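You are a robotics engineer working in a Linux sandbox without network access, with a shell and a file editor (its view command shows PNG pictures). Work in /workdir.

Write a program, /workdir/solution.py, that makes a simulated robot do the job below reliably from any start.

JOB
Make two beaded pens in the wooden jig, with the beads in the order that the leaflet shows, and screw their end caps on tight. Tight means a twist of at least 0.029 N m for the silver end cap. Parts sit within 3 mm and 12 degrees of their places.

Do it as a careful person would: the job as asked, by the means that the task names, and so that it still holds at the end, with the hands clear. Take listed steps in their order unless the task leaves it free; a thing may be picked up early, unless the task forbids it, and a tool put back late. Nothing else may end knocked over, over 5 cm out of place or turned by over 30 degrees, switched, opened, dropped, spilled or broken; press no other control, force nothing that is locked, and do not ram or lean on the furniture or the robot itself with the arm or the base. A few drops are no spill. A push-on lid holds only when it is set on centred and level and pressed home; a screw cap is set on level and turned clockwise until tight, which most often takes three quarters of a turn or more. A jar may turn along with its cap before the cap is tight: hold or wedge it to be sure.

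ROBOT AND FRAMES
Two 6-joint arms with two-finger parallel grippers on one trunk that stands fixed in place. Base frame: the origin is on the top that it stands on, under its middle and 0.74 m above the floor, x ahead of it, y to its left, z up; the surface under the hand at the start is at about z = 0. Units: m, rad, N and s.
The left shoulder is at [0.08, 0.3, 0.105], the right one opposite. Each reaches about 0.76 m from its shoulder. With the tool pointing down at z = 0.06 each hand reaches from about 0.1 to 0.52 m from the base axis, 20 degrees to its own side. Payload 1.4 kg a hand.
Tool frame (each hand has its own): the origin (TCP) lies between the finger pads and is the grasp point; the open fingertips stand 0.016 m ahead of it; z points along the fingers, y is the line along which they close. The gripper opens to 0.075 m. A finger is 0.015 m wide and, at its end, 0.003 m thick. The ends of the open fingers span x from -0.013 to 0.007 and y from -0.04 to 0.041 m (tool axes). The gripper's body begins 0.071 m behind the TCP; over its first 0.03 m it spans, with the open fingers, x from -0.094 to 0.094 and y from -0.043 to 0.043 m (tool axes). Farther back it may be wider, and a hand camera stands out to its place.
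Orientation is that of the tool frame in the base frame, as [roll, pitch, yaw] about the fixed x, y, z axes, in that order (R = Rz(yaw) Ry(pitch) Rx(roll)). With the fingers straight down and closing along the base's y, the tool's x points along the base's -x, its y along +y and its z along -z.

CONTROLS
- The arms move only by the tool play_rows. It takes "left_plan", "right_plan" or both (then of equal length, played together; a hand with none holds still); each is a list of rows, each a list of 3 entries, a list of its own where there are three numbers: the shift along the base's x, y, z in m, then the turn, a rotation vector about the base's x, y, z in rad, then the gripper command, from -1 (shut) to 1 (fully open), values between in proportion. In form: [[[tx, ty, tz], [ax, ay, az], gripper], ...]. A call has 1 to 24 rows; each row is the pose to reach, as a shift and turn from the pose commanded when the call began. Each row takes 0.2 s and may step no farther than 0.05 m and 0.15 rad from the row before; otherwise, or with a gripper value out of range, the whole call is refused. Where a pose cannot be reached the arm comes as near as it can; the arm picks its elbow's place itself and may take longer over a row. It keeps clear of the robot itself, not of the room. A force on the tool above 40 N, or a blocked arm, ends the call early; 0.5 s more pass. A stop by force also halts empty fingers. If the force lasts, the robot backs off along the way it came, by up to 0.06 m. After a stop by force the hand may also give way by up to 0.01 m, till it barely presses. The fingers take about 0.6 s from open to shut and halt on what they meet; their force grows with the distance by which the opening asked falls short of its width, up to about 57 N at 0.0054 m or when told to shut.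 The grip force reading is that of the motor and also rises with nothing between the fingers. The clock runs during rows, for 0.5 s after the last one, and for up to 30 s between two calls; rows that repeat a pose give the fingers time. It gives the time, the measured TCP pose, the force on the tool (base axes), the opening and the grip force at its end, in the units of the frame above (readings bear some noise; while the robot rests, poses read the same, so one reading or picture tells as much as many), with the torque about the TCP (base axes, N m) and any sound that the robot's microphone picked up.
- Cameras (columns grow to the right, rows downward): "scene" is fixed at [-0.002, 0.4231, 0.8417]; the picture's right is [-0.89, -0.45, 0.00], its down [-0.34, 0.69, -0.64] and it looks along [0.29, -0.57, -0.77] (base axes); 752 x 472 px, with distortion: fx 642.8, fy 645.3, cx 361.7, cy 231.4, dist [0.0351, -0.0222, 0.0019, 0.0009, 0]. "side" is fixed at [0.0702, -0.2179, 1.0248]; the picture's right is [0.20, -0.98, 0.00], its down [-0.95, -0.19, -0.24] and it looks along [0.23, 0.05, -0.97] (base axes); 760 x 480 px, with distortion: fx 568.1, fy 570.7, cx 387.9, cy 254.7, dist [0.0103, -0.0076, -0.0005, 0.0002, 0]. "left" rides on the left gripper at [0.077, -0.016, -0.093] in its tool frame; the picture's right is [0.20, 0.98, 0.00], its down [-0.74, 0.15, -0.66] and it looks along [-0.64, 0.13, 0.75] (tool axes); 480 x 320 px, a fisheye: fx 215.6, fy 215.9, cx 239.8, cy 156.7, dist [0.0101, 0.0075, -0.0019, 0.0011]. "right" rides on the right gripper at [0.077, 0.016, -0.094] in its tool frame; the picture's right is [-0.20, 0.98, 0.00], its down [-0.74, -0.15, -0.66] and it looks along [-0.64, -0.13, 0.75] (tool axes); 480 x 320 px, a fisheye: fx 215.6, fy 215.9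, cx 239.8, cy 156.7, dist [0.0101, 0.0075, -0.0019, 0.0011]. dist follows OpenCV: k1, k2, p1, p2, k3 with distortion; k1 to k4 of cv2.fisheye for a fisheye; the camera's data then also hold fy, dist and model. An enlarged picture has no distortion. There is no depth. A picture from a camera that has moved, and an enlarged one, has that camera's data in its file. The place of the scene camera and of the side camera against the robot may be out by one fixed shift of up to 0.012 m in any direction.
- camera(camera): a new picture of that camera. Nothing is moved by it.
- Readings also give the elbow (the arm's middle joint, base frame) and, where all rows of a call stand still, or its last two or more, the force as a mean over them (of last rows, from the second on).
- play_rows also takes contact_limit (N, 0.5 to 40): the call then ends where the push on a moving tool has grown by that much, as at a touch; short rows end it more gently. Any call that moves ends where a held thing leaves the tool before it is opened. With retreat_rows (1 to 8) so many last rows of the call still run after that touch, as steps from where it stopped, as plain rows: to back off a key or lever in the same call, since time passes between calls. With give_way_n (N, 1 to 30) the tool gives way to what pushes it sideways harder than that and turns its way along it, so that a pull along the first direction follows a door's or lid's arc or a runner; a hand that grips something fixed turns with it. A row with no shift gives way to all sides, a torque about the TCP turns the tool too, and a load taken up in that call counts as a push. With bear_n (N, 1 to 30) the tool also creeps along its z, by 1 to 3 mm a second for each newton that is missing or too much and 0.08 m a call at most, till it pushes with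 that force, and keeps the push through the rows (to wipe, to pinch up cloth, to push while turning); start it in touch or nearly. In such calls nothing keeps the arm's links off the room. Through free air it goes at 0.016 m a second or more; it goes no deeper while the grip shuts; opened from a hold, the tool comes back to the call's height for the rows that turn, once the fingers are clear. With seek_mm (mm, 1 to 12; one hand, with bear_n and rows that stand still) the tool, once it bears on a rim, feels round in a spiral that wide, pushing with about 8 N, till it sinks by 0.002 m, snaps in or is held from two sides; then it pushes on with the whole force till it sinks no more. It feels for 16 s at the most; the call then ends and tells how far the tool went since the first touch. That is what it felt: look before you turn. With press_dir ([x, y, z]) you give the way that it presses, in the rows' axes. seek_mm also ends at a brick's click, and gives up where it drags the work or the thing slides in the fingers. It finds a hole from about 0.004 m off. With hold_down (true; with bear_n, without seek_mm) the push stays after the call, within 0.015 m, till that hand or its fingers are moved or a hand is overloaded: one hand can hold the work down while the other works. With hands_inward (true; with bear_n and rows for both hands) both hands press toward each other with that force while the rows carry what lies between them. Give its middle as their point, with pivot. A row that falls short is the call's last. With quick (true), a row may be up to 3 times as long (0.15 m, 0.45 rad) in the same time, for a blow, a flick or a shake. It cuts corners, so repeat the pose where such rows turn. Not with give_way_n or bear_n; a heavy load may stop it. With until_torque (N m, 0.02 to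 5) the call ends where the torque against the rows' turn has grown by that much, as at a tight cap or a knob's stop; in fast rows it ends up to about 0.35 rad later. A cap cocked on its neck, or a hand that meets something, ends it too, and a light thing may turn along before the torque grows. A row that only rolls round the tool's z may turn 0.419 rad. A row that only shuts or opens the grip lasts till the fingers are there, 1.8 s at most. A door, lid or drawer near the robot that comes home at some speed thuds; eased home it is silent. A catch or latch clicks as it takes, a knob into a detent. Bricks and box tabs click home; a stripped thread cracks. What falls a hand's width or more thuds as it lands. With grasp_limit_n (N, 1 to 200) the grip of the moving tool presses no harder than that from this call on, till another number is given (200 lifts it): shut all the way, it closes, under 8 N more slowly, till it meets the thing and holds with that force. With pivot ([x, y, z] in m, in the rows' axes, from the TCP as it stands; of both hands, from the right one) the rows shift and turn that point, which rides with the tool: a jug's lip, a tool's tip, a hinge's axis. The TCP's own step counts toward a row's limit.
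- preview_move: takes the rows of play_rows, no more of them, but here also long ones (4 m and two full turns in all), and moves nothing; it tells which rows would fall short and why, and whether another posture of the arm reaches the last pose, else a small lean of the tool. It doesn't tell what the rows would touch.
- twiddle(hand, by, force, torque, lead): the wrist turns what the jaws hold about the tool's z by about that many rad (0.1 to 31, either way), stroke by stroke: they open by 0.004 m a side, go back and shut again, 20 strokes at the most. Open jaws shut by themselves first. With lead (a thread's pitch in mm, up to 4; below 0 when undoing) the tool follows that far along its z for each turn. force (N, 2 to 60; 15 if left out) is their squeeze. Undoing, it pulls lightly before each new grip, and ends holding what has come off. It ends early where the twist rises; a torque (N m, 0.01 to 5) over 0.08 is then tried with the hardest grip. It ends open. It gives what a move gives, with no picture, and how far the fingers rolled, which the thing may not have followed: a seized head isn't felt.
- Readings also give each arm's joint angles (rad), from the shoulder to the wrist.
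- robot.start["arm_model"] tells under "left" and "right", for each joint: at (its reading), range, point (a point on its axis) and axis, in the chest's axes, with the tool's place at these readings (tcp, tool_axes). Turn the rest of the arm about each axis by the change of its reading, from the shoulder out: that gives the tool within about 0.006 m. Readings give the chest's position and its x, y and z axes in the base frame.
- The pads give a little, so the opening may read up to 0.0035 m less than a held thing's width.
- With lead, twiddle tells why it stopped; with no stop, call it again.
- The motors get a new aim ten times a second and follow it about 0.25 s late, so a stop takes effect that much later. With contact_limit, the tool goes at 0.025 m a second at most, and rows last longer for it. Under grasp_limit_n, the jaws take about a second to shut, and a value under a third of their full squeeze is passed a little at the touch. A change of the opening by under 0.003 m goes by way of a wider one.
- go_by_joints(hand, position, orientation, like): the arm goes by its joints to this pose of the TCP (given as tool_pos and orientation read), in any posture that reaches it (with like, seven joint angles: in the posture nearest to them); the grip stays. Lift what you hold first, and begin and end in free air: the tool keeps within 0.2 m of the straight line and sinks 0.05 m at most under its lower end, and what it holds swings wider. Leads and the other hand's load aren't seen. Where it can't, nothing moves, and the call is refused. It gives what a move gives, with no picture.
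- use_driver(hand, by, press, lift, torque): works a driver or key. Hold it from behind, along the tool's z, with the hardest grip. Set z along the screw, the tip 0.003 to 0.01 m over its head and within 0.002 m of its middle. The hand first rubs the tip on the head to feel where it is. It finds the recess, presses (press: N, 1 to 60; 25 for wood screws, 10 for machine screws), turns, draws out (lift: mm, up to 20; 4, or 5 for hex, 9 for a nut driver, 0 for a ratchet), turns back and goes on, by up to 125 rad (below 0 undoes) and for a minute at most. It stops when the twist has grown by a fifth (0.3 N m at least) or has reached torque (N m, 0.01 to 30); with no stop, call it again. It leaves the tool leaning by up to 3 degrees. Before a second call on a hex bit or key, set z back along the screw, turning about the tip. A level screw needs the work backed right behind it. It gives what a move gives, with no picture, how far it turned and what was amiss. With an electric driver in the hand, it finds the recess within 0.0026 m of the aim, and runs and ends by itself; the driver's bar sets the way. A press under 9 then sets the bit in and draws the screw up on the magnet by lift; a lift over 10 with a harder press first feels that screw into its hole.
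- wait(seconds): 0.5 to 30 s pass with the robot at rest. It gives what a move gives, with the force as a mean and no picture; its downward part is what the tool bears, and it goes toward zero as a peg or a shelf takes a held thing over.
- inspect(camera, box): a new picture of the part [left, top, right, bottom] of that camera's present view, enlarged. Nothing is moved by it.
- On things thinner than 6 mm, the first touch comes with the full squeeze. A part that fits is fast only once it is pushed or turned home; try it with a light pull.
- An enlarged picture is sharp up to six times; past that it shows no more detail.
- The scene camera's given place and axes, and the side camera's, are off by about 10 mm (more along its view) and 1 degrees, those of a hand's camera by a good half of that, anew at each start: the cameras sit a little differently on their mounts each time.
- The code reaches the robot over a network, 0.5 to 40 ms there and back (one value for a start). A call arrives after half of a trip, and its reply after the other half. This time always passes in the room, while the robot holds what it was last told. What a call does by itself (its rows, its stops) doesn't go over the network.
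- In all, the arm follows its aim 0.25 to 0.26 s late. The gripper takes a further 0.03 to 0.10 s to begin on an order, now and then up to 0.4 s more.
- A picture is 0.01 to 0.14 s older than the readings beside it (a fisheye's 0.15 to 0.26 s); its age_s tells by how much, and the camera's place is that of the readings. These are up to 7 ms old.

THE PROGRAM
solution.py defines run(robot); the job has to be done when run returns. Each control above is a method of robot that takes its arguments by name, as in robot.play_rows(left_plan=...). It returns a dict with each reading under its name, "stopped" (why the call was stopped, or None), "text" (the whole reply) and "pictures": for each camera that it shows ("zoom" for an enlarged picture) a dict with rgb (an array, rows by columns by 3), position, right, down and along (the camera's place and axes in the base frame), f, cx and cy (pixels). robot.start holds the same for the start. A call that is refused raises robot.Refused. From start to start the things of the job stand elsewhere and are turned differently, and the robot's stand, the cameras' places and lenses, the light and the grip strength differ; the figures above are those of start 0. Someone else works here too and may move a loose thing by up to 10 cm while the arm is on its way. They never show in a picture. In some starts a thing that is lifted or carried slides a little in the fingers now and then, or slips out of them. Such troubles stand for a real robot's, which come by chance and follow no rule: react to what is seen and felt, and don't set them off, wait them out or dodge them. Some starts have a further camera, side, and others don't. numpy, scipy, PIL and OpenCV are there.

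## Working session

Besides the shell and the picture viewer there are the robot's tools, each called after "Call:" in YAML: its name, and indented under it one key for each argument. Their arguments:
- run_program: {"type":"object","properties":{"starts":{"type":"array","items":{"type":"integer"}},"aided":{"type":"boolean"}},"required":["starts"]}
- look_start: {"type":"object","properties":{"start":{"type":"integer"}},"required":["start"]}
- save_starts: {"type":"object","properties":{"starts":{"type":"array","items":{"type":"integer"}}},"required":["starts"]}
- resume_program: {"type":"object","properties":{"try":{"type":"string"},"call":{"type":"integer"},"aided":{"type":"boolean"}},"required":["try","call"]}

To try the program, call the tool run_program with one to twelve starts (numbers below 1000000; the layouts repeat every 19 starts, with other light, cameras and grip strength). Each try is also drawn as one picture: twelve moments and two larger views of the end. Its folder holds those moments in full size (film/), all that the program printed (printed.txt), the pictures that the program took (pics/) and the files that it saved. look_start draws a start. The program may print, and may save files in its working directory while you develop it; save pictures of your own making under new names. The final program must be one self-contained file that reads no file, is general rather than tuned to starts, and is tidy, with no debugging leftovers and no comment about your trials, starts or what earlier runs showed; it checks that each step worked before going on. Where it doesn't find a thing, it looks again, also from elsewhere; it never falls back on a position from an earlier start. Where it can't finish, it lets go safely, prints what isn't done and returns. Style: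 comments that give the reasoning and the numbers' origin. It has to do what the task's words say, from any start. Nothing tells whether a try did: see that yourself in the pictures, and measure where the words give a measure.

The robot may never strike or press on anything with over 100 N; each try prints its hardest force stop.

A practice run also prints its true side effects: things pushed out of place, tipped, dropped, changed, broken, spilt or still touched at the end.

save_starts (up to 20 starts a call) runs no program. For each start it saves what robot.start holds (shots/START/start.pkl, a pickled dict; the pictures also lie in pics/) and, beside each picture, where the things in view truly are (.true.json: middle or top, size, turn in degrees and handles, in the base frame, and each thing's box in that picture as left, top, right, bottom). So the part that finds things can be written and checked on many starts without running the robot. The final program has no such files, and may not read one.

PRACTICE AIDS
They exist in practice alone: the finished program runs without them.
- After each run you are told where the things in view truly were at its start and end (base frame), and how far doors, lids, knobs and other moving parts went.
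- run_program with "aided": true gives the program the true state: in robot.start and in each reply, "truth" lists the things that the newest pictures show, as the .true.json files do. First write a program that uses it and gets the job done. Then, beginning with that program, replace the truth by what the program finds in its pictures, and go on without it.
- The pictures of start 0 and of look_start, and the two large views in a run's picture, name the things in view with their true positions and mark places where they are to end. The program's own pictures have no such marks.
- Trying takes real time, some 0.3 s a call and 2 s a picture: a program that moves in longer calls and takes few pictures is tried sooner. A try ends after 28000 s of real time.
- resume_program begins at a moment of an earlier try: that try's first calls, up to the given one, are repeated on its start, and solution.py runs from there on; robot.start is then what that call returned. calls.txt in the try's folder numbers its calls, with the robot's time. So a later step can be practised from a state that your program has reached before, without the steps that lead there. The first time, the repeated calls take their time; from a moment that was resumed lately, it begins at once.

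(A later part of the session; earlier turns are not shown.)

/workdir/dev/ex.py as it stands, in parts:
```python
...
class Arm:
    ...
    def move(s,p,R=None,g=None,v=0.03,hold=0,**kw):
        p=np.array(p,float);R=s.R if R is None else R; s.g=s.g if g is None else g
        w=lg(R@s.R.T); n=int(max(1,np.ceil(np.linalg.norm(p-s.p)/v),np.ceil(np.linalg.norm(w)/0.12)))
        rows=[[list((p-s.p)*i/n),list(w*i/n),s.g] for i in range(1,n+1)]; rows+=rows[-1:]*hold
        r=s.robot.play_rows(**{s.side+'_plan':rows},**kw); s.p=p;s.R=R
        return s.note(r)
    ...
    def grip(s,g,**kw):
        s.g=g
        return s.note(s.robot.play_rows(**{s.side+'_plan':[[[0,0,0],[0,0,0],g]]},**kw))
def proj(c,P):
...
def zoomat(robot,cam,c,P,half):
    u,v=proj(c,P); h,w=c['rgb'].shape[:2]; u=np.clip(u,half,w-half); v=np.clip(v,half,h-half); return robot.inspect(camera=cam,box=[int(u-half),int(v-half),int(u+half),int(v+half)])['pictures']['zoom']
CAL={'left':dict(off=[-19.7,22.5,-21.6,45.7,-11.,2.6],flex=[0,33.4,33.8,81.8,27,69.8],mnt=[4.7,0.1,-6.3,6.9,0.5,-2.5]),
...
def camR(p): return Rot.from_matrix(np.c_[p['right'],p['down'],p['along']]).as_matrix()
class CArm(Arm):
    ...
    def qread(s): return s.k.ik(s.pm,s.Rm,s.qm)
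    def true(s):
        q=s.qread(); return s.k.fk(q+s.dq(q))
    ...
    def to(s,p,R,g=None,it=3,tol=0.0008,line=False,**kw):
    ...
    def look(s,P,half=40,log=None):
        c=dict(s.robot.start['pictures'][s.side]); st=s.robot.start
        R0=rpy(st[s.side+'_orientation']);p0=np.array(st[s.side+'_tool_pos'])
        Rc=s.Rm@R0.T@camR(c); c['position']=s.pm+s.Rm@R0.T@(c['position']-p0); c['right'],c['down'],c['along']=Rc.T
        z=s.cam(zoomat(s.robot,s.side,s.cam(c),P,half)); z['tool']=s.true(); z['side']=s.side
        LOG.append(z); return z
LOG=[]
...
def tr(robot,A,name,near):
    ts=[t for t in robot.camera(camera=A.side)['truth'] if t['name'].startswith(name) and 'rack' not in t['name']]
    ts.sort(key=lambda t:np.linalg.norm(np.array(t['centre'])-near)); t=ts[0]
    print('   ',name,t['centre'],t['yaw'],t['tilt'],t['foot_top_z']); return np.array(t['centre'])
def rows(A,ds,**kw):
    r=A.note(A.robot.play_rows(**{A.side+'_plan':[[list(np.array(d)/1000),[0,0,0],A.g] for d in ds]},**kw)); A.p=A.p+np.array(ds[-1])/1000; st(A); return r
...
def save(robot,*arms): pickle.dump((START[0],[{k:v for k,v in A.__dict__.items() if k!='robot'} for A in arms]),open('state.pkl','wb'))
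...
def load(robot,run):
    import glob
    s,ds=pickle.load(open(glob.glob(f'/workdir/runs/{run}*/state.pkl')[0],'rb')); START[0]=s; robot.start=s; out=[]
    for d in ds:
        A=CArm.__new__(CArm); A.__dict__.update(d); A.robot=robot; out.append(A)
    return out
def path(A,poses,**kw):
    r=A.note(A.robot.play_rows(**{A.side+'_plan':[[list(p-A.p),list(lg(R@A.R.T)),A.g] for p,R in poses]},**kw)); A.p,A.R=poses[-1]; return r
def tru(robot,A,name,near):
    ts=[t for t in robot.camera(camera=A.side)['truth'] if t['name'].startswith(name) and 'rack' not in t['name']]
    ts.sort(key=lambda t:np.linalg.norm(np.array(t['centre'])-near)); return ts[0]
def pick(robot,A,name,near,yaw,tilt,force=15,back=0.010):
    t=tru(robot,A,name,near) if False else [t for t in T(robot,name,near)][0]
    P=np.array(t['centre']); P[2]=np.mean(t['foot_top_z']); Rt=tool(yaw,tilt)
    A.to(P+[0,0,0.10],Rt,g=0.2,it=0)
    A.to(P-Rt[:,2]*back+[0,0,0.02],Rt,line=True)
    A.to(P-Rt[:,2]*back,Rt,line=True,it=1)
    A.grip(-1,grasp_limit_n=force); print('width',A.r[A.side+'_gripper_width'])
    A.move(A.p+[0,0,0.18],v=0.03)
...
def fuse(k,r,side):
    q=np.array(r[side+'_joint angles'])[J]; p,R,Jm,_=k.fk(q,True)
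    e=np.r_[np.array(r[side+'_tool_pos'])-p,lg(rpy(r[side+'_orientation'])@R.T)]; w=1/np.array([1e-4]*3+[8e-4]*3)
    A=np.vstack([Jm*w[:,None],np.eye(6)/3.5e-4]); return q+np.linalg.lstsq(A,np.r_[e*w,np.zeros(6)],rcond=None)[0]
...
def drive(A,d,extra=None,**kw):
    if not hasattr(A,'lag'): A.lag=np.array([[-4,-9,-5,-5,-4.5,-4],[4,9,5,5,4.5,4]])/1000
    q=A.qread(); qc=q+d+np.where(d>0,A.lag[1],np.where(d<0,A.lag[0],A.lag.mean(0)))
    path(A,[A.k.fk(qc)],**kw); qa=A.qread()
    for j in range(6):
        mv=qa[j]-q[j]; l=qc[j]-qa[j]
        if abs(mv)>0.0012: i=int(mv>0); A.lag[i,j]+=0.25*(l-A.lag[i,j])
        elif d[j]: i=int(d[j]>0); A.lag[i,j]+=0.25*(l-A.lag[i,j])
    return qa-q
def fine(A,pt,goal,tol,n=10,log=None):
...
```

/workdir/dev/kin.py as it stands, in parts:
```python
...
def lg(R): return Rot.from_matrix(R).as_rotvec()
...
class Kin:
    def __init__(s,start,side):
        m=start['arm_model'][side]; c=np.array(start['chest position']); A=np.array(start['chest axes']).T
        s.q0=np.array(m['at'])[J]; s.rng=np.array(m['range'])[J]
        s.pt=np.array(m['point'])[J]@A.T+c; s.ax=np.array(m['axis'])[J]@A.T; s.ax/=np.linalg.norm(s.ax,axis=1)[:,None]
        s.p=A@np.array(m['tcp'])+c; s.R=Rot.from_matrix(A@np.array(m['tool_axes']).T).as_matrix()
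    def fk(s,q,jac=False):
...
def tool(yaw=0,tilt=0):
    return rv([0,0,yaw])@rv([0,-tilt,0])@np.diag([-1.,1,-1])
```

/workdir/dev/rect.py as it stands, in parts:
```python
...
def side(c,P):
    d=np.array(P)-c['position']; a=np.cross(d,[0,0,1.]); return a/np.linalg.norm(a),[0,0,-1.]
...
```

```bash
cd /workdir; python3 - <<'E'
s=open('dev/ex.py').read()
s=s.replace("""        if abs(mv)>0.0012: i=int(mv>0); A.lag[i,j]+=0.25*(l-A.lag[i,j])
        elif d[j]: i=int(d[j]>0); A.lag[i,j]+=0.25*(l-A.lag[i,j])""","""        if d[j]: i=int(d[j]>0); A.lag[i,j]+=0.15*(l-A.lag[i,j])
        elif abs(mv)>0.001: A.lag[:,j]-=0.15*mv""")
s+='''
def down(A,dz):
    d=np.zeros(6); d[1]=-dz/A.k.fk(A.qread(),True)[2][2,1]; a=A.pm; lag=A.lag.copy(); drive(A,d); A.lag=lag; return (A.pm-a)*1000
def thread(robot,A,name,top,h,dz=0.007):
    offs=[]; Z=np.array([0,0,1.]); f=A.Rm[:,2]*[1,1,0]; f/=np.linalg.norm(f)
    for t in range(6):
        for i in range(2):
            offs.append(np.array(tru(robot,A,name,top)['centre'])-A.pm); off=np.mean(offs[-4:],0)
            n=fine(A,np.zeros(3),top+Z*(h/2+0.0025)-off-f*0.0004,[0.0004,0.0004,0.001],n=7)
        m=down(A,dz); c=tru(robot,A,name,top); print(name,t,n,m.round(1),c['centre'],c['foot_top_z'],A.r[A.side+'_contact_force'])
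        if c['foot_top_z'][0]<top[2]-0.0015: return True
        down(A,-0.006)
'''
open('dev/ex.py','w').write(s)
E
cat > solution.py <<'E'
import sys,pickle; sys.path.insert(0,'/workdir/dev')
from ex import *
def run(robot):
    L,R=load(robot,'016'); H=np.array([0.325,-0.05,0.04])
    rows(L,[[2,-1,-2],[4,-2,-4]])
    rows(L,[(L.pm-L.p)*500,(L.pm-L.p)*1000])
    L.grip(-0.2)
    L.move(L.p-L.R[:,2]*0.12); c=tr(robot,L,'pen',H)
    L.to([0.25,0.07,0.22],tool(-1.1,1.0),g=1,it=0)
    R.move(R.p+[0,0,0.1])
    top=np.array([0.325,-0.05,0.158])
    for name,near,h in (('purple',[0.211,-0.092,0],15),('black',[0.25,-0.042,0],18),('yellow',[0.248,-0.083,0],14),('pink',[0.331,-0.459,0],13),('silver',[0.425,-0.064,0],13)):
        yaw=0.3
        pick(robot,R,name,near,yaw if name!='pink' else -0.5,0.45,back=0.013 if name!='silver' else 0.016)
        R.to(top+[0,0,0.035],tool(yaw,0.45),it=0)
        if name=='silver': break
        R.look(top,40);L.look(top,40)
        if not thread(robot,R,name,top,h/1000): break
        down(R,0.004)
        R.grip(0.0); tr(robot,R,name,top);tr(robot,R,'pen',H)
        R.move(R.p+[0,0,0.05])
    R.look(top,40);L.look(top,40)
    save(robot,L,R); pickle.dump(LOG,open('log.pkl','wb'))
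E
```

```text
(no output)
```

Call:
resume_program:
  try: "016_start0"
  call: 49
  aided: true

```text
start 0: the program ran to its end; ended at 101 s after 98 calls; force stops 0; side effects: pen bead is still touched; picture: runs/021_start0/film.png
truly, at the start (base frame, m): pen blank middle [0.417, 0.09, 0.082], turned -85.0 degrees; purple round bead middle [0.346, 0.235, 0.008], turned 160.0 degrees; black daisy bead middle [0.25, -0.042, 0.009], turned -87.0 degrees; yellow drum bead middle [0.248, -0.083, 0.007], turned 98.0 degrees; pink round bead middle [0.093, 0.008, 0.007], turned 30.0 degrees; pen blank middle [0.421, 0.018, 0.082], turned -85.0 degrees; purple round bead middle [0.211, -0.092, 0.008], turned 100.0 degrees; black daisy bead middle [0.376, -0.259, 0.009], turned -11.0 degrees; yellow drum bead middle [0.272, -0.29, 0.017], turned 130.0 degrees; pink round bead middle [0.331, -0.459, 0.007], turned 139.0 degrees; silver end cap middle [0.322, 0.072, 0.017], turned -45.0 degrees; silver end cap middle [0.425, -0.064, 0.007], turned 18.0 degrees; bearing cover middle [0.365, 0.3, 0.005], turned -87.0 degrees; bearing cover middle [0.365, 0.36, 0.005], turned -93.0 degrees; catch tray middle [0.48, 0.325, 0.009], turned -90.0 degrees; crank handle middle [0.237, 0.321, 0.009], turned -90.0 degrees
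truly, at the end (base frame, m): pen blank middle [0.326, -0.049, 0.082], turned -90.0 degrees; purple round bead middle [0.346, 0.235, 0.008], turned 160.0 degrees; black daisy bead middle [0.25, -0.042, 0.009], turned -87.0 degrees; yellow drum bead middle [0.248, -0.083, 0.007], turned 98.0 degrees; pink round bead middle [0.093, 0.008, 0.007], turned 30.0 degrees; pen blank middle [0.421, 0.021, 0.082], turned -84.0 degrees; purple round bead middle [0.325, -0.051, 0.17], turned 96.0 degrees; black daisy bead middle [0.376, -0.259, 0.009], turned -11.0 degrees; yellow drum bead middle [0.272, -0.29, 0.017], turned 130.0 degrees; pink round bead middle [0.331, -0.459, 0.007], turned 139.0 degrees; silver end cap middle [0.322, 0.072, 0.017], turned -45.0 degrees; silver end cap middle [0.425, -0.064, 0.007], turned 18.0 degrees; pen blank rack middle [0.417, 0.055, 0.02], turned -84.0 degrees; bead board middle [0.305, 0.11, 0.008], turned -90.0 degrees; leaflet middle [0.588, -0.069, 0.133], turned -92.0 degrees; crank handle middle [0.237, 0.321, 0.009], turned -90.0 degrees
[325.3 -52.3  81.5] [ -6.5   4.  -19. ] [-0.1, 1.1, 4.9] [0.09, 0.06, 0.02] 0.0097 []
[325.6 -52.1  82.1] [-0.7  0.  -0.5] [-1.1, 2.5, -1.2] [-0.03, -0.04, -0.03] 0.0097 []
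    pen [0.324, -0.049, 0.082] -90.0 1 [0.005, 0.158]
left at [250.6  69.5 221.7] err [ 0.6 -0.5  1.7] [-0.4, -0.9, 0.2] 0.0751
right at [211.9 -96.5 114. ] err [ 0.9 -4.5  6.5] [0.2, 0.8, 0.5] 0.0451
right at [205.8 -92.8  38.5] err [ 0.2  0.9 -0.7] [0.6, 0.0, 0.6] 0.0451
right at [204.2 -94.   19.5] err [-1.4 -0.3  0.3] [-0.3, 0.8, 0.6] 0.0451
width 0.0175
right at [320.8 -54.9 194.4] err [-4.2 -4.9  1.4] [-2.4, -1.4, -2.2] 0.0175
purple 0 2 [ 2.4  2.5 -2.9] [0.327, -0.048, 0.166] [0.157, 0.174] [-1.3, -1.5, 0.8]
purple 1 0 [ 2.   1.4 -2.2] [0.327, -0.049, 0.166] [0.157, 0.174] [-1.1, -0.5, 2.2]
purple 2 1 [ 1.2  0.9 -2.8] [0.326, -0.049, 0.166] [0.157, 0.174] [-2.1, -0.6, 1.9]
purple 3 0 [ 1.2  1.4 -3.2] [0.326, -0.048, 0.166] [0.157, 0.174] [-1.1, -1.0, 3.2]
purple 4 6 [ 0.7  1.3 -3. ] [0.325, -0.049, 0.166] [0.157, 0.174] [0.4, 0.2, 3.0]
purple 5 7 [ 1.8  0.  -2.2] [0.326, -0.05, 0.166] [0.157, 0.175] [-0.7, -0.6, 3.7]
```

```bash
cd /workdir; cat runs/021_start0/printed.txt | grep -v '^right at' | cut -c1-150 | head -32; tail -1 runs/021_start0/calls.txt
```

```text
[325.3 -52.3  81.5] [ -6.5   4.  -19. ] [-0.1, 1.1, 4.9] [0.09, 0.06, 0.02] 0.0097 []
[325.6 -52.1  82.1] [-0.7  0.  -0.5] [-1.1, 2.5, -1.2] [-0.03, -0.04, -0.03] 0.0097 []
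    pen [0.324, -0.049, 0.082] -90.0 1 [0.005, 0.158]
left at [250.6  69.5 221.7] err [ 0.6 -0.5  1.7] [-0.4, -0.9, 0.2] 0.0751
width 0.0175
purple 0 2 [ 2.4  2.5 -2.9] [0.327, -0.048, 0.166] [0.157, 0.174] [-1.3, -1.5, 0.8]
purple 1 0 [ 2.   1.4 -2.2] [0.327, -0.049, 0.166] [0.157, 0.174] [-1.1, -0.5, 2.2]
purple 2 1 [ 1.2  0.9 -2.8] [0.326, -0.049, 0.166] [0.157, 0.174] [-2.1, -0.6, 1.9]
purple 3 0 [ 1.2  1.4 -3.2] [0.326, -0.048, 0.166] [0.157, 0.174] [-1.1, -1.0, 3.2]
purple 4 6 [ 0.7  1.3 -3. ] [0.325, -0.049, 0.166] [0.157, 0.174] [0.4, 0.2, 3.0]
purple 5 7 [ 1.8  0.  -2.2] [0.326, -0.05, 0.166] [0.157, 0.175] [-0.7, -0.6, 3.7]
147 101.1 s inspect
```

```bash
cd /workdir; python3 - <<'E'
import cv2,glob,numpy as np
f=sorted(glob.glob('runs/021_start0/pics/*zoom.png'))[-4:]
ims=[cv2.imread(x)[::-1,::-1] for x in f]; cv2.imwrite('tmp/m.png',np.hstack(ims))
E
```

```text
(no output)
```

View /workdir/tmp/m.png

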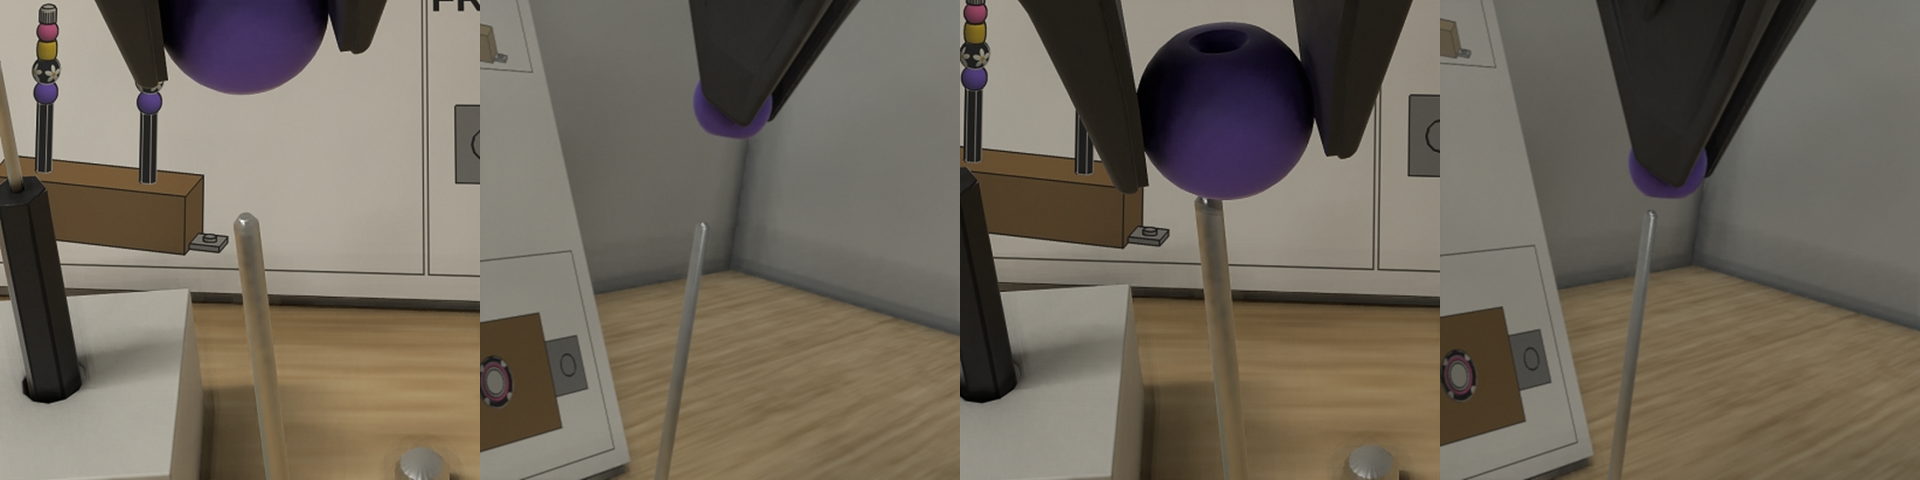

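```bash
cd /workdir
python3 - <<'E'
import json,glob,numpy as np,cv2
ims=[]
for s in range(19):
    T={}
    for f in glob.glob(f'shots/{s}/pics/*.true.json'):
        for t in json.load(open(f))['things']: T[(t['name'],tuple(t['centre']))]=t
    out=[]
    for (n,c),t in T.items():
        if 'bead' in n or 'cap' in n or 'pen' in n:
            r=min(np.hypot(c[0]-.06,c[1]-.3),np.hypot(c[0]-.06,c[1]+.3))
            if r>0.5 or c[0]<0.15 or 'pen' in n or t['tilt']>5 or r<0.17: out.append('%s(%.2f,%.2f)r%.2f%s'%(n[:3],c[0],c[1],r,' T%d'%t['tilt'] if t['tilt']>5 else ' y%d'%t['yaw'] if 'pen' in n else ''))
    print(s,len([1 for n,c in T if 'bead' in n or 'cap' in n or 'pen' in n]),' '.join(out))
print([s for s in range(19) if glob.glob(f'shots/{s}/pics/000_side.png')])
E
cat dev/ortho.py
```

```text
0 12 pen(0.42,0.09)r0.41 y-85 pin(0.09,0.01)r0.29 pen(0.42,0.02)r0.46 y-85
1 15 pen(0.49,0.25)r0.43 y-104 pin(0.61,0.24)r0.56 pen(0.47,0.18)r0.42 y-104 pen(0.48,0.22)r0.43 y-104
2 15 pen(0.48,0.26)r0.43 y-70 pur(0.62,0.26)r0.56 pen(0.51,0.19)r0.46 y-70 pin(0.21,-0.23)r0.16 sil(0.45,-0.11)r0.43 T107 pen(0.49,0.22)r0.44 y-70
3 14 pen(0.52,0.24)r0.46 y-100 pen(0.50,0.17)r0.46 y-100 pin(0.52,0.01)r0.54 pen(0.51,0.20)r0.46 y-100
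4 13 pen(0.49,0.15)r0.46 y-73 pen(0.51,0.08)r0.50 y-73
5 13 pen(0.46,0.18)r0.42 y-75 pur(0.56,0.21)r0.51 pen(0.48,0.11)r0.46 y-75
6 14 pen(0.46,0.23)r0.41 y-84 yel(0.60,0.09)r0.58 pen(0.47,0.15)r0.43 y-84 pin(0.15,-0.16)r0.17 pen(0.46,0.19)r0.42 y-84
7 13 pen(0.51,0.19)r0.47 y-97 pur(0.68,0.08)r0.66 pen(0.50,0.12)r0.48 y-97 pin(0.23,-0.04)r0.31 T54
8 13 pen(0.56,0.21)r0.51 y-98 pen(0.55,0.14)r0.51 y-98 pur(0.50,-0.00)r0.53
9 13 pen(0.48,0.18)r0.44 y-100 pin(0.64,0.14)r0.60 pen(0.47,0.11)r0.45 y-100
10 13 pen(0.43,0.19)r0.39 y-115 bla(0.12,-0.13)r0.18 pen(0.40,0.13)r0.38 y-115 bla(0.17,-0.24)r0.13 T102 yel(0.03,-0.13)r0.17 pen(0.41,0.16)r0.38 y-115
11 15 pen(0.44,0.33)r0.38 y-89 yel(0.11,0.15)r0.16 pen(0.44,0.26)r0.38 y-89 pur(0.13,-0.20)r0.13 pen(0.44,0.29)r0.38 y-89
12 13 pen(0.40,0.20)r0.35 y-90 bla(0.21,0.28)r0.15 pen(0.39,0.12)r0.38 y-90 pen(0.40,0.16)r0.36 y-90
13 14 pen(0.47,0.30)r0.41 y-113 pur(0.17,0.37)r0.13 pen(0.44,0.24)r0.39 y-113 yel(0.10,0.03)r0.28 sil(0.36,0.37)r0.31 T90 pen(0.46,0.27)r0.40 y-113
14 13 pen(0.49,0.06)r0.50 y-91 pur(0.68,-0.01)r0.68 pen(0.49,-0.01)r0.52 y-91 bla(0.21,-0.33)r0.15
15 14 pen(0.45,0.23)r0.39 y-108 pen(0.42,0.16)r0.39 y-108 pur(0.21,-0.25)r0.16 bla(0.22,-0.31)r0.16 sil(0.38,-0.17)r0.35 T90 pen(0.43,0.19)r0.39 y-108
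16 15 pen(0.49,0.26)r0.43 y-93 pin(0.62,0.19)r0.57 pen(0.48,0.18)r0.44 y-93 pen(0.49,0.22)r0.43 y-93
17 13 pen(0.51,0.20)r0.46 y-63 pen(0.54,0.13)r0.51 y-63
18 15 pen(0.49,0.29)r0.43 y-106 yel(0.61,0.17)r0.57 pen(0.47,0.22)r0.42 y-106 sil(0.54,0.13)r0.51 pen(0.48,0.25)r0.42 y-106
[0, 1, 2, 3, 4, 5, 6, 7, 8, 9, 10, 11, 12, 13, 14, 15, 16, 17, 18]
import sys,pickle; sys.path.insert(0,'/workdir/dev')
from ex import *
X0,Y0,RES=0.0,-0.5,0.0005
xs=X0+RES*np.arange(1400); ys=Y0+RES*np.arange(2000)
G=np.stack(list(np.meshgrid(xs,ys,indexing='ij'))+[np.zeros((len(xs),len(ys)))],-1)
def ortho(c,img,G=G):
    uv=proj(c,G).astype(np.float32); h,w=img.shape[:2]
    ok=((G-c['position'])@c['along']>0.01)&(uv[...,0]>1)&(uv[...,0]<w-2)&(uv[...,1]>1)&(uv[...,1]<h-2)
    return cv2.remap(img,uv[...,0],uv[...,1],cv2.INTER_LINEAR),ok
def hp(im,s1=0.8,s2=5):
    g=np.log(im.astype(np.float32).mean(2)+5); return cv2.GaussianBlur(g,(0,0),s1)-cv2.GaussianBlur(g,(0,0),s2)
if __name__=='__main__':
    s,log=pickle.load(open('runs/007_start0/log.pkl','rb'))
    M=np.zeros(G.shape,np.uint8)
    for c,p,r in log[1:10]:
        o,ok=ortho(p,p['rgb']); M[ok]=o[ok]
    cv2.imwrite('tmp/a.png',cv2.resize(M[::-1,::-1,::-1],None,fx=.45,fy=.45,interpolation=cv2.INTER_AREA))
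    outs=[]
    for im in [M]+[ortho(log[i][1],log[i][1]['rgb'])[0] for i in (12,13)]:
        outs.append(np.clip(hp(im)*2500+128,0,255).astype(np.uint8)[300:800,1100:1600])
    cv2.imwrite('tmp/b.png',np.hstack(outs)); print(log[12][1]['position'],log[13][1]['f'])
```

```bash
cd /workdir; cat > tmp/lay.py <<'E'
import sys,json,pickle; sys.path.insert(0,'dev')
from ex import *
xs=np.arange(0.85,-0.05,-0.002); ys=np.arange(0.55,-0.55,-0.002)
G=np.stack(list(np.meshgrid(xs,ys,indexing='ij'))+[np.zeros((len(xs),len(ys)))],-1); ims=[]
for s in map(int,sys.argv[1:]):
    st=pickle.load(open(f'shots/{s}/start.pkl','rb')); c=st['pictures']['side']; uv=proj(c,G).astype(np.float32)
    im=cv2.remap(c['rgb'][...,::-1].copy(),uv[...,0],uv[...,1],cv2.INTER_LINEAR)
    T={}
    for f in glob.glob(f'shots/{s}/pics/*.true.json') if (glob:=__import__('glob')) else 0:
        for t in json.load(open(f))['things']: T[(t['name'],tuple(t['centre']))]=t
    for (n,p) in T:
        if 'bead' in n or 'cap' in n: cv2.circle(im,(int((0.55-p[1])/0.002),int((0.85-p[0])/0.002)),11,(0,255,0) if 'bead' in n else (0,0,255),1)
    cv2.putText(im,str(s),(5,25),0,0.9,(0,255,255),2); ims.append(im)
cv2.imwrite('tmp/m.png',np.vstack([np.hstack(ims[i:i+3]) for i in range(0,len(ims),3)]))
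E
python3 tmp/lay.py 7 14 9 10 13 18
```

```text
(no output)
```

View /workdir/tmp/m.png

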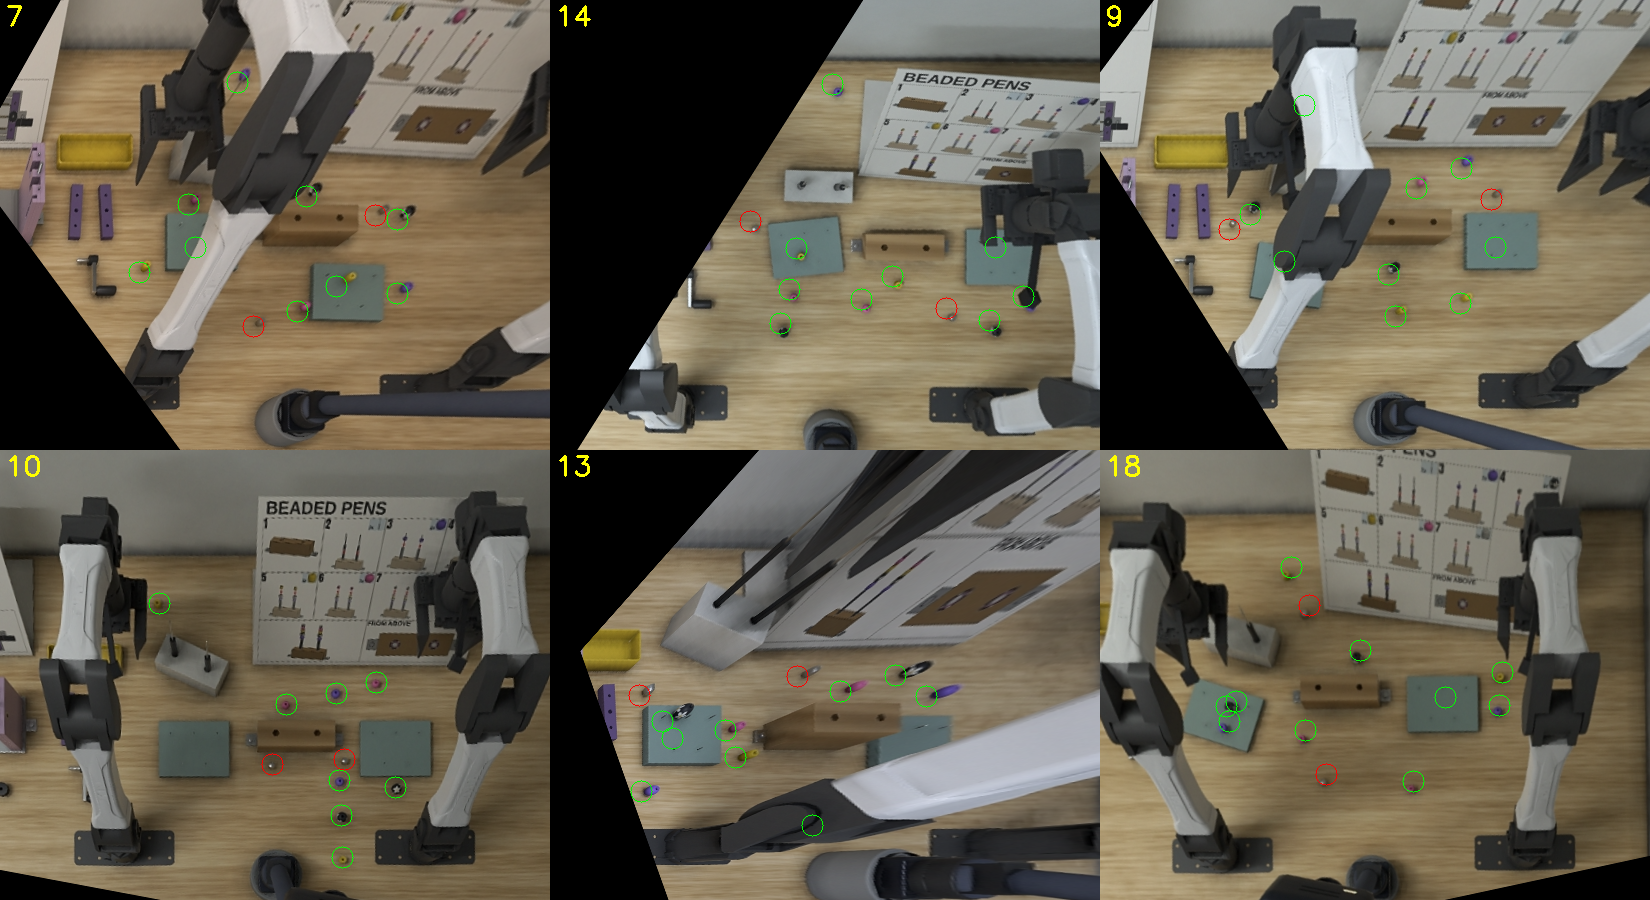

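```bash
cd /workdir; python3 dev/rect.py; df -h /workdir | tail -1; python3 - <<'E'
import pickle,numpy as np
for s in range(19):
    st=pickle.load(open(f'shots/{s}/start.pkl','rb')); print(s,st['left_tool_pos'],st['right_tool_pos'],end=' | ' if s%2==0 else '\n')
E
```

```text
/dev/vda        252G  1.9G   80G   3% /
0 [0.398, 0.2958, 0.1168] [0.3964, -0.296, 0.1222] | 1 [0.3944, 0.2963, 0.1155] [0.3991, -0.2953, 0.1205]
2 [0.3953, 0.2957, 0.1164] [0.3956, -0.2963, 0.1223] | 3 [0.3976, 0.2958, 0.1069] [0.3977, -0.2965, 0.1206]
4 [0.3976, 0.2962, 0.1074] [0.3969, -0.2961, 0.1207] | 5 [0.3957, 0.2959, 0.1187] [0.3963, -0.2959, 0.1242]
6 [0.3957, 0.2959, 0.1148] [0.3972, -0.2959, 0.1205] | 7 [0.3977, 0.2956, 0.1099] [0.3989, -0.2983, 0.1266]
8 [0.3939, 0.2962, 0.1165] [0.3972, -0.2959, 0.1206] | 9 [0.3962, 0.2956, 0.1153] [0.3973, -0.2959, 0.1205]
10 [0.3971, 0.2962, 0.1146] [0.3977, -0.2959, 0.1203] | 11 [0.3867, 0.2208, 0.1309] [0.3973, -0.2956, 0.1207]
12 [0.399, 0.2956, 0.1207] [0.3977, -0.2957, 0.1204] | 13 [0.3984, 0.2958, 0.1228] [0.395, -0.2958, 0.1231]
14 [0.3982, 0.2959, 0.1047] [0.3975, -0.2962, 0.1203] | 15 [0.3968, 0.2955, 0.1151] [0.3972, -0.2958, 0.1205]
16 [0.397, 0.2958, 0.1139] [0.3981, -0.2961, 0.12] | 17 [0.3933, 0.2955, 0.1163] [0.3961, -0.296, 0.1218]
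18 [0.3963, 0.2965, 0.1152] [0.3976, -0.2965, 0.1203] | 
```

View /workdir/tmp/a.png

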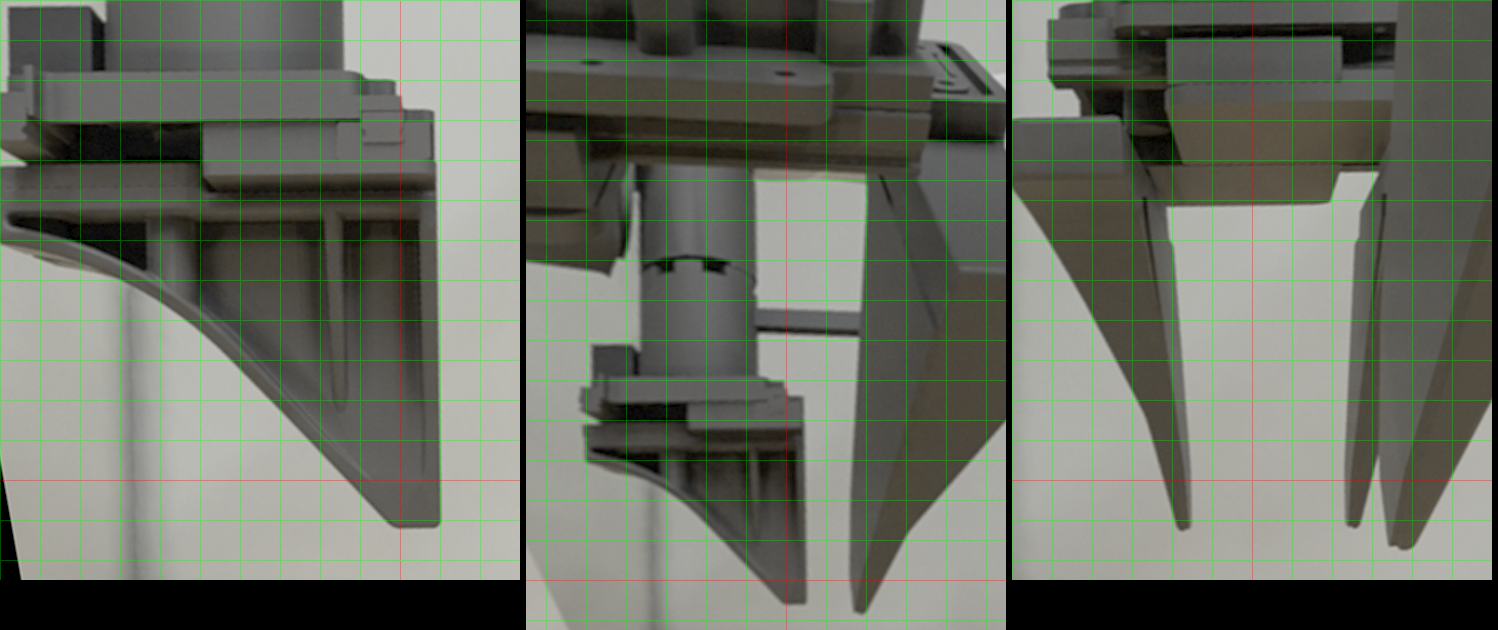

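```bash
cd /workdir; cat runs/021_start0/pics/147_zoom.json; echo; cat shots/3/pics/000_left.json; echo; python3 - <<'E'
import pickle,numpy as np,sys; sys.path.insert(0,'dev')
from ex import *
np.set_printoptions(precision=2,suppress=True,linewidth=170)
for s in range(0,19,3):
    st=pickle.load(open(f'shots/{s}/start.pkl','rb'))
    for side in('left','right'):
        k=Kin(st,side); q=fuse(k,st,side); p,R=k.fk(q); c=st['pictures'][side]
        print(s,side,R.T@(c['position']-p)*1000,lg(R.T@camR(c))*1000,c['f'],c['cx'],c['cy'])
print(st.keys()); print(k.pt*1000,k.ax,k.p*1000,k.q0)
E
```

```text
{"position": [0.3215, 0.2795, 0.2015], "right": [-0.2018, 0.9794, -0.0049], "down": [0.7474, 0.1572, 0.6456], "along": [0.6331, 0.1266, -0.7636], "f": 215.6, "cx": 239.8, "cy": 156.7, "fy": 215.9, "dist": [0.0101, 0.0075, -0.0019, 0.0011], "model": "fisheye", "age_s": 0.206}
0 left [ 78.61 -15.21 -93.18] [-599.77 -488.03 1303.52] 215.6 239.8 156.7
0 right [ 77.96  16.33 -94.05] [-514.79 -631.68 1689.01] 215.6 239.8 156.7
3 left [ 77.66 -17.09 -93.58] [-599.97 -487.63 1304.99] 215.6 239.8 156.7
3 right [ 77.53  15.8  -93.76] [-514.61 -631.66 1690.44] 215.6 239.8 156.7
6 left [ 77.3  -14.82 -93.35] [-600.98 -488.69 1303.56] 215.6 239.8 156.7
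6 right [ 77.49  16.42 -94.04] [-516.06 -631.09 1688.87] 215.6 239.8 156.7
9 left [ 78.76 -15.4  -93.45] [-600.56 -488.61 1304.08] 215.6 239.8 156.7
9 right [ 77.97  16.52 -94.09] [-517.25 -631.74 1689.82] 215.6 239.8 156.7
12 left [ 76.63 -15.96 -93.43] [-598.8  -488.33 1305.07] 215.6 239.8 156.7
12 right [ 77.37  15.84 -93.76] [-515.67 -632.67 1691.85] 215.6 239.8 156.7
15 left [ 77.81 -14.54 -93.32] [-601.49 -489.32 1303.35] 215.6 239.8 156.7
15 right [ 77.61  16.72 -94.  ] [-517.67 -632.45 1689.48] 215.6 239.8 156.7
18 left [ 78.01 -16.77 -93.54] [-599.69 -487.5  1302.58] 215.6 239.8 156.7
18 right [ 77.81  15.86 -93.97] [-515.81 -631.21 1688.32] 215.6 239.8 156.7
dict_keys(['stopped', 'text', 'time', 'left_tool_pos', 'left_orientation', 'left_contact_force', 'left_torque', 'left_gripper_width', 'left_finger_force', 'left_joint angles', 'left_elbow', 'right_tool_pos', 'right_orientation', 'right_contact_force', 'right_torque', 'right_gripper_width', 'right_finger_force', 'right_joint angles', 'right_elbow', 'chest position', 'chest axes', 'pictures', 'arm_model'])
[[  60.  -300.2   64. ]
 [  80.  -300.   104.9]
 [ 196.4 -299.2  341.9]
 [ 448.  -297.3  359.4]
 [ 485.5 -297.1  284.4]
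 [ 445.1 -297.2  250.2]] [[ 0.    0.    1.  ]
 [-0.01  1.    0.  ]
 [-0.01  1.    0.  ]
 [-0.01  1.    0.  ]
 [-1.   -0.01  0.03]
 [-0.03  0.01 -1.  ]] [ 397.6 -296.6  120.4] [0.01 0.46 1.28 1.43 1.57 0.  ]cat: runs/021_start0/pics/147_zoom.json: No such file or directory
```

```bash
mkdir -p /workdir/src; cd /workdir; cat > src/a_geom.py <<'E'
"""Make two beaded pens in the jig: blanks, purple, daisy, yellow and pink beads, end caps.

The arms read several degrees wrong and their joints stick, so the program first calibrates
them against the beads lying on the table, and then fits every part under the eyes of both
hand cameras: one hand carries the part, the other watches from the side.
Lengths are in metres and angles in radians; MM turns millimetres into metres.
"""
import itertools

import cv2
import numpy as np
from scipy import ndimage
from scipy.optimize import least_squares
from scipy.spatial import cKDTree
from scipy.spatial.transform import Rotation

MM = 0.001
EX, EY, UP = np.eye(3)


class Trouble(Exception):
    """A step did not work out; the caller tries again or gives the job up."""


# ---------------------------------------------------------------- geometry

def norm(v):
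    return np.linalg.norm(v, axis=-1)


def unit(v):
    return np.asarray(v, float) / (norm(v)[..., None] + 1e-12)


def turn(vector):
    return Rotation.from_rotvec(vector).as_matrix()


def turn_of(matrix):
    return Rotation.from_matrix(matrix).as_rotvec()


def heading(yaw):
    return np.array([np.cos(yaw), np.sin(yaw), 0.0])


def bearing(v):
    return np.arctan2(v[..., 1], v[..., 0])


def wrap(angle):
    return (angle + np.pi) % (2 * np.pi) - np.pi


def level(v):
    return np.asarray(v) * [1.0, 1.0, 0.0]


def attitude(yaw, tilt, roll=0.0):
    """Tool axes with the fingers leaning by tilt from straight down toward the heading yaw."""
    return turn(UP * yaw) @ turn(-EY * tilt) @ np.diag([-1.0, 1.0, -1.0]) @ turn(UP * roll)


def frame_about(axis, toward=EX):
    """Axes whose z is the given one and whose x lies as near to `toward` as it can."""
    z = unit(axis)
    y = np.cross(z, toward)
    y = unit(y if norm(y) > 0.1 else np.cross(z, np.roll(toward, 1)))
    return np.column_stack([np.cross(y, z), y, z])


class Chain:
    """Kinematics of one arm, for one posture or a stack of them."""

    JOINTS = [0, 1, 3, 4, 5, 6]     # of the seven angles that are read, the third is a dummy

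    def __init__(self, start, side):
        model = start["arm_model"][side]
        chest, axes = np.array(start["chest position"]), np.array(start["chest axes"])
        self.rest = np.array(model["at"])[self.JOINTS]
        self.low, self.high = np.array(model["range"])[self.JOINTS].T
        self.points = np.array(model["point"])[self.JOINTS] @ axes + chest
        self.axes = unit(np.array(model["axis"])[self.JOINTS] @ axes)
        self.tcp = np.array(model["tcp"]) @ axes + chest
        self.tool = turn(turn_of((np.array(model["tool_axes"]) @ axes).T))
        self.skew = np.array([np.cross(np.eye(3), a) for a in self.axes])
        self.base = level(self.points[0])

    def forward(self, q):
        """TCP, tool axes, and each joint's place and axis."""
        angle = (np.asarray(q) - self.rest)[..., None, None]
        step = np.eye(3) + np.sin(angle) * self.skew + (1 - np.cos(angle)) * (self.skew @ self.skew)
        R, at = step[..., 0, :, :], np.broadcast_to(self.points[0], np.shape(q)[:-1] + (3,))
        places, axes = [at], [R @ self.axes[0]]
        for j in range(1, 6):
            at = at + R @ (self.points[j] - self.points[j - 1])
            R = R @ step[..., j, :, :]
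            places.append(at)
            axes.append(R @ self.axes[j])
        return at + R @ (self.tcp - self.points[5]), R @ self.tool, np.stack(places, -2), np.stack(axes, -2)

    def pose(self, q):
        return self.forward(q)[:2]

    def jacobian(self, q, point=np.zeros(3)):
        """Pose of a point of the tool, and its shift and turn for each joint."""
        p, R, places, axes = self.forward(q)
        p = p + R @ point
        return p, R, np.concatenate([np.cross(axes, p[..., None, :] - places), axes], -1).swapaxes(-1, -2)

    def solve(self, p, R, seed=None, margin=0.05):
        """Postures for a stack of poses, and which of them are reached within the joints' ranges."""
        p, R = np.reshape(p, (-1, 3)), np.reshape(R, (-1, 3, 3))
        q = np.tile(self.rest if seed is None else seed, (len(p), 1))
        if seed is None:
            # The first joint aims at the wrist; the last makes up the rest of the heading.
            wrist = p + R @ (self.tool.T @ (self.points[5] - self.tcp + 0.055 * UP))
            swing = wrap(bearing(wrist - self.base) - bearing(self.points[5] - self.base))
            roll = wrap(bearing(R[:, :, 1]) - bearing(self.tool[:, 1]) - swing)
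            q[:, 0] += swing * np.sign(self.axes[0, 2])
            q[:, 5] += roll * np.sign(self.axes[5, 2])
        weight = np.array([1, 1, 1, 0.2, 0.2, 0.2])
        for _ in range(30):
            q = np.clip(q, self.low + margin, self.high - margin)
            now, axes, J = self.jacobian(q)
            error = np.c_[p - now, turn_of(R @ axes.swapaxes(1, 2))] * weight
            reached = norm(error) < 1e-5
            if reached.all():
                break
            J = J * weight[:, None]
            Jt = J.swapaxes(1, 2)
            step = np.linalg.solve(Jt @ J + 1e-5 * np.eye(6), Jt @ error[..., None])[..., 0]
            q = q + step * np.minimum(1, 0.4 / (np.abs(step).max(1, keepdims=True) + 1e-12))
        return q, reached

    def gravity(self, q):
        """Gravity's torque on each joint (kg m), for rough masses of upper arm, forearm and hand."""
        p, R, places, axes = self.forward(q)
        lumps = ((1.3, (places[..., 1, :] + places[..., 2, :]) / 2, 2),
                 (1.0, (places[..., 2, :] + places[..., 3, :]) / 2, 3),
                 (1.0, p + R @ [-0.04, 0.0, -0.14], 6))
        return sum(mass * (np.cross(at[..., None, :] - places, -UP) * axes).sum(-1) * (np.arange(6) < borne)
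                   for mass, at, borne in lumps)
E
cat > dev/rec.py <<'E'
"""dev only: record / replay of robot calls"""
import pickle,glob,os,time,builtins
class Refused(Exception): pass
class Rec:
    def __init__(s,robot,run=None,upto=0):
        s.robot=robot; s.log=[]; s.old=[]; s.upto=upto; s.f=None
        s.Refused=robot.Refused if robot else Refused
        if run:
            s.old=read(run); s.start=s.old.pop(0)
        else: s.start=robot.start
        if robot: s.f=open('log.pkl','wb'); pickle.dump(s.start,s.f)
    def __getattr__(s,name):
        def call(**kw):
            n=len(s.log)
            if s.old and (n<s.upto or not s.robot):
                if n>=len(s.old): raise EOFError('log ends')
                nm,k0,r=s.old[n]
                if nm!=name: raise EOFError(f'replay diverged at {n}: {nm} vs {name}')
            else:
                try: r=getattr(s.robot,name)(**kw)
                except s.Refused as e: r=str(e)
            s.log.append((name,kw,r))
            if s.f: pickle.dump(s.log[-1],s.f); s.f.flush()
            if isinstance(r,str): raise s.Refused(r)
            return r
        return call
def read(run):
    out=[]; f=open(sorted(glob.glob(f'/workdir/runs/{run}*/log.pkl'))[0] if '_' not in run else f'/workdir/runs/{run}/log.pkl','rb')
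    while True:
        try: out.append(pickle.load(f))
        except (EOFError,pickle.UnpicklingError): return out
E
python3 - <<'E'
import pickle,sys,time; sys.path.insert(0,'src')
from a_geom import *
np.set_printoptions(precision=2,suppress=True,linewidth=170)
st=pickle.load(open('shots/0/start.pkl','rb'))
S=[(0,.26,.21,0,.2),(-25,.22,.21,-35,.1),(-25,.26,.21,65,0.0),(35,.22,.21,35,.1),(60,.17,.21,85,0),(35,.30,.21,125,0.1),(45,.31,.21,-35,.15),(15,.36,.25,15,.55),(50,.36,.22,50,0.4),(30,.33,.21,-10,0.45)]
for side,sg in(('right',1),('left',-1)):
    k=Chain(st,side); t=time.time()
    P=[k.base+r*heading(sg*np.radians(a))+z*UP for a,r,z,y,tl in S]; R=[attitude(sg*np.radians(y),tl) for a,r,z,y,tl in S]
    q,ok=k.solve(P,R); print(np.c_[q,ok,P],time.time()-t); print(k.gravity(q[:2]))
E
```

```text
[[ 0.   -0.01  1.47  1.48  1.57 -0.    1.    0.32 -0.3   0.21]
 [-0.46 -0.07  1.53  1.58  1.59  0.15  0.    0.26 -0.39  0.21]
 [-0.27  0.02  1.44  1.68  1.57 -1.4   0.    0.3  -0.41  0.21]
 [ 0.61 -0.07  1.53  1.58  1.57 -0.    0.    0.24 -0.17  0.21]
 [ 1.14 -0.17  1.61  1.7   1.57 -0.35  0.    0.15 -0.15  0.21]
 [ 0.7   0.18  1.25  1.71  1.47 -1.48  0.    0.31 -0.13  0.21]
 [ 0.73  0.22  1.19  1.69  1.72  1.34  0.    0.28 -0.08  0.21]
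 [ 0.26  0.09  1.26  1.23  1.57 -0.    1.    0.41 -0.21  0.25]
 [ 0.87  0.2   1.22  1.32  1.57 -0.    1.    0.29 -0.02  0.22]
 [ 0.59  0.09  1.4   1.32  1.88  0.71  1.    0.35 -0.14  0.21]] 0.006299257278442383
[[ 0.    0.37  0.37  0.02  0.   -0.  ]
 [ 0.    0.32  0.36  0.01  0.   -0.  ]]
[[-0.   -0.01  1.47  1.48  1.57 -0.    1.    0.32  0.3   0.21]
 [-0.46 -0.07  1.53  1.58  1.59  0.15  0.    0.26  0.39  0.21]
 [-0.27  0.02  1.44  1.68  1.57 -1.4   0.    0.3   0.41  0.21]
 [ 0.61 -0.07  1.53  1.58  1.57 -0.    0.    0.24  0.17  0.21]
 [ 1.14 -0.17  1.61  1.7   1.57 -0.35  0.    0.15  0.15  0.21]
 [ 0.7   0.18  1.25  1.71  1.47 -1.48  0.    0.31  0.13  0.21]
 [ 0.73  0.22  1.19  1.69  1.72  1.34  0.    0.28  0.08  0.21]
 [ 0.26  0.09  1.26  1.23  1.57 -0.    1.    0.41  0.21  0.25]
 [ 0.87  0.2   1.22  1.32  1.57 -0.    1.    0.29  0.02  0.22]
 [ 0.59  0.08  1.4   1.32  1.88  0.71  1.    0.35  0.14  0.21]] 0.005769252777099609
[[ 0.    0.37  0.37  0.02  0.   -0.  ]
 [ 0.    0.32  0.36  0.01  0.   -0.  ]]
```

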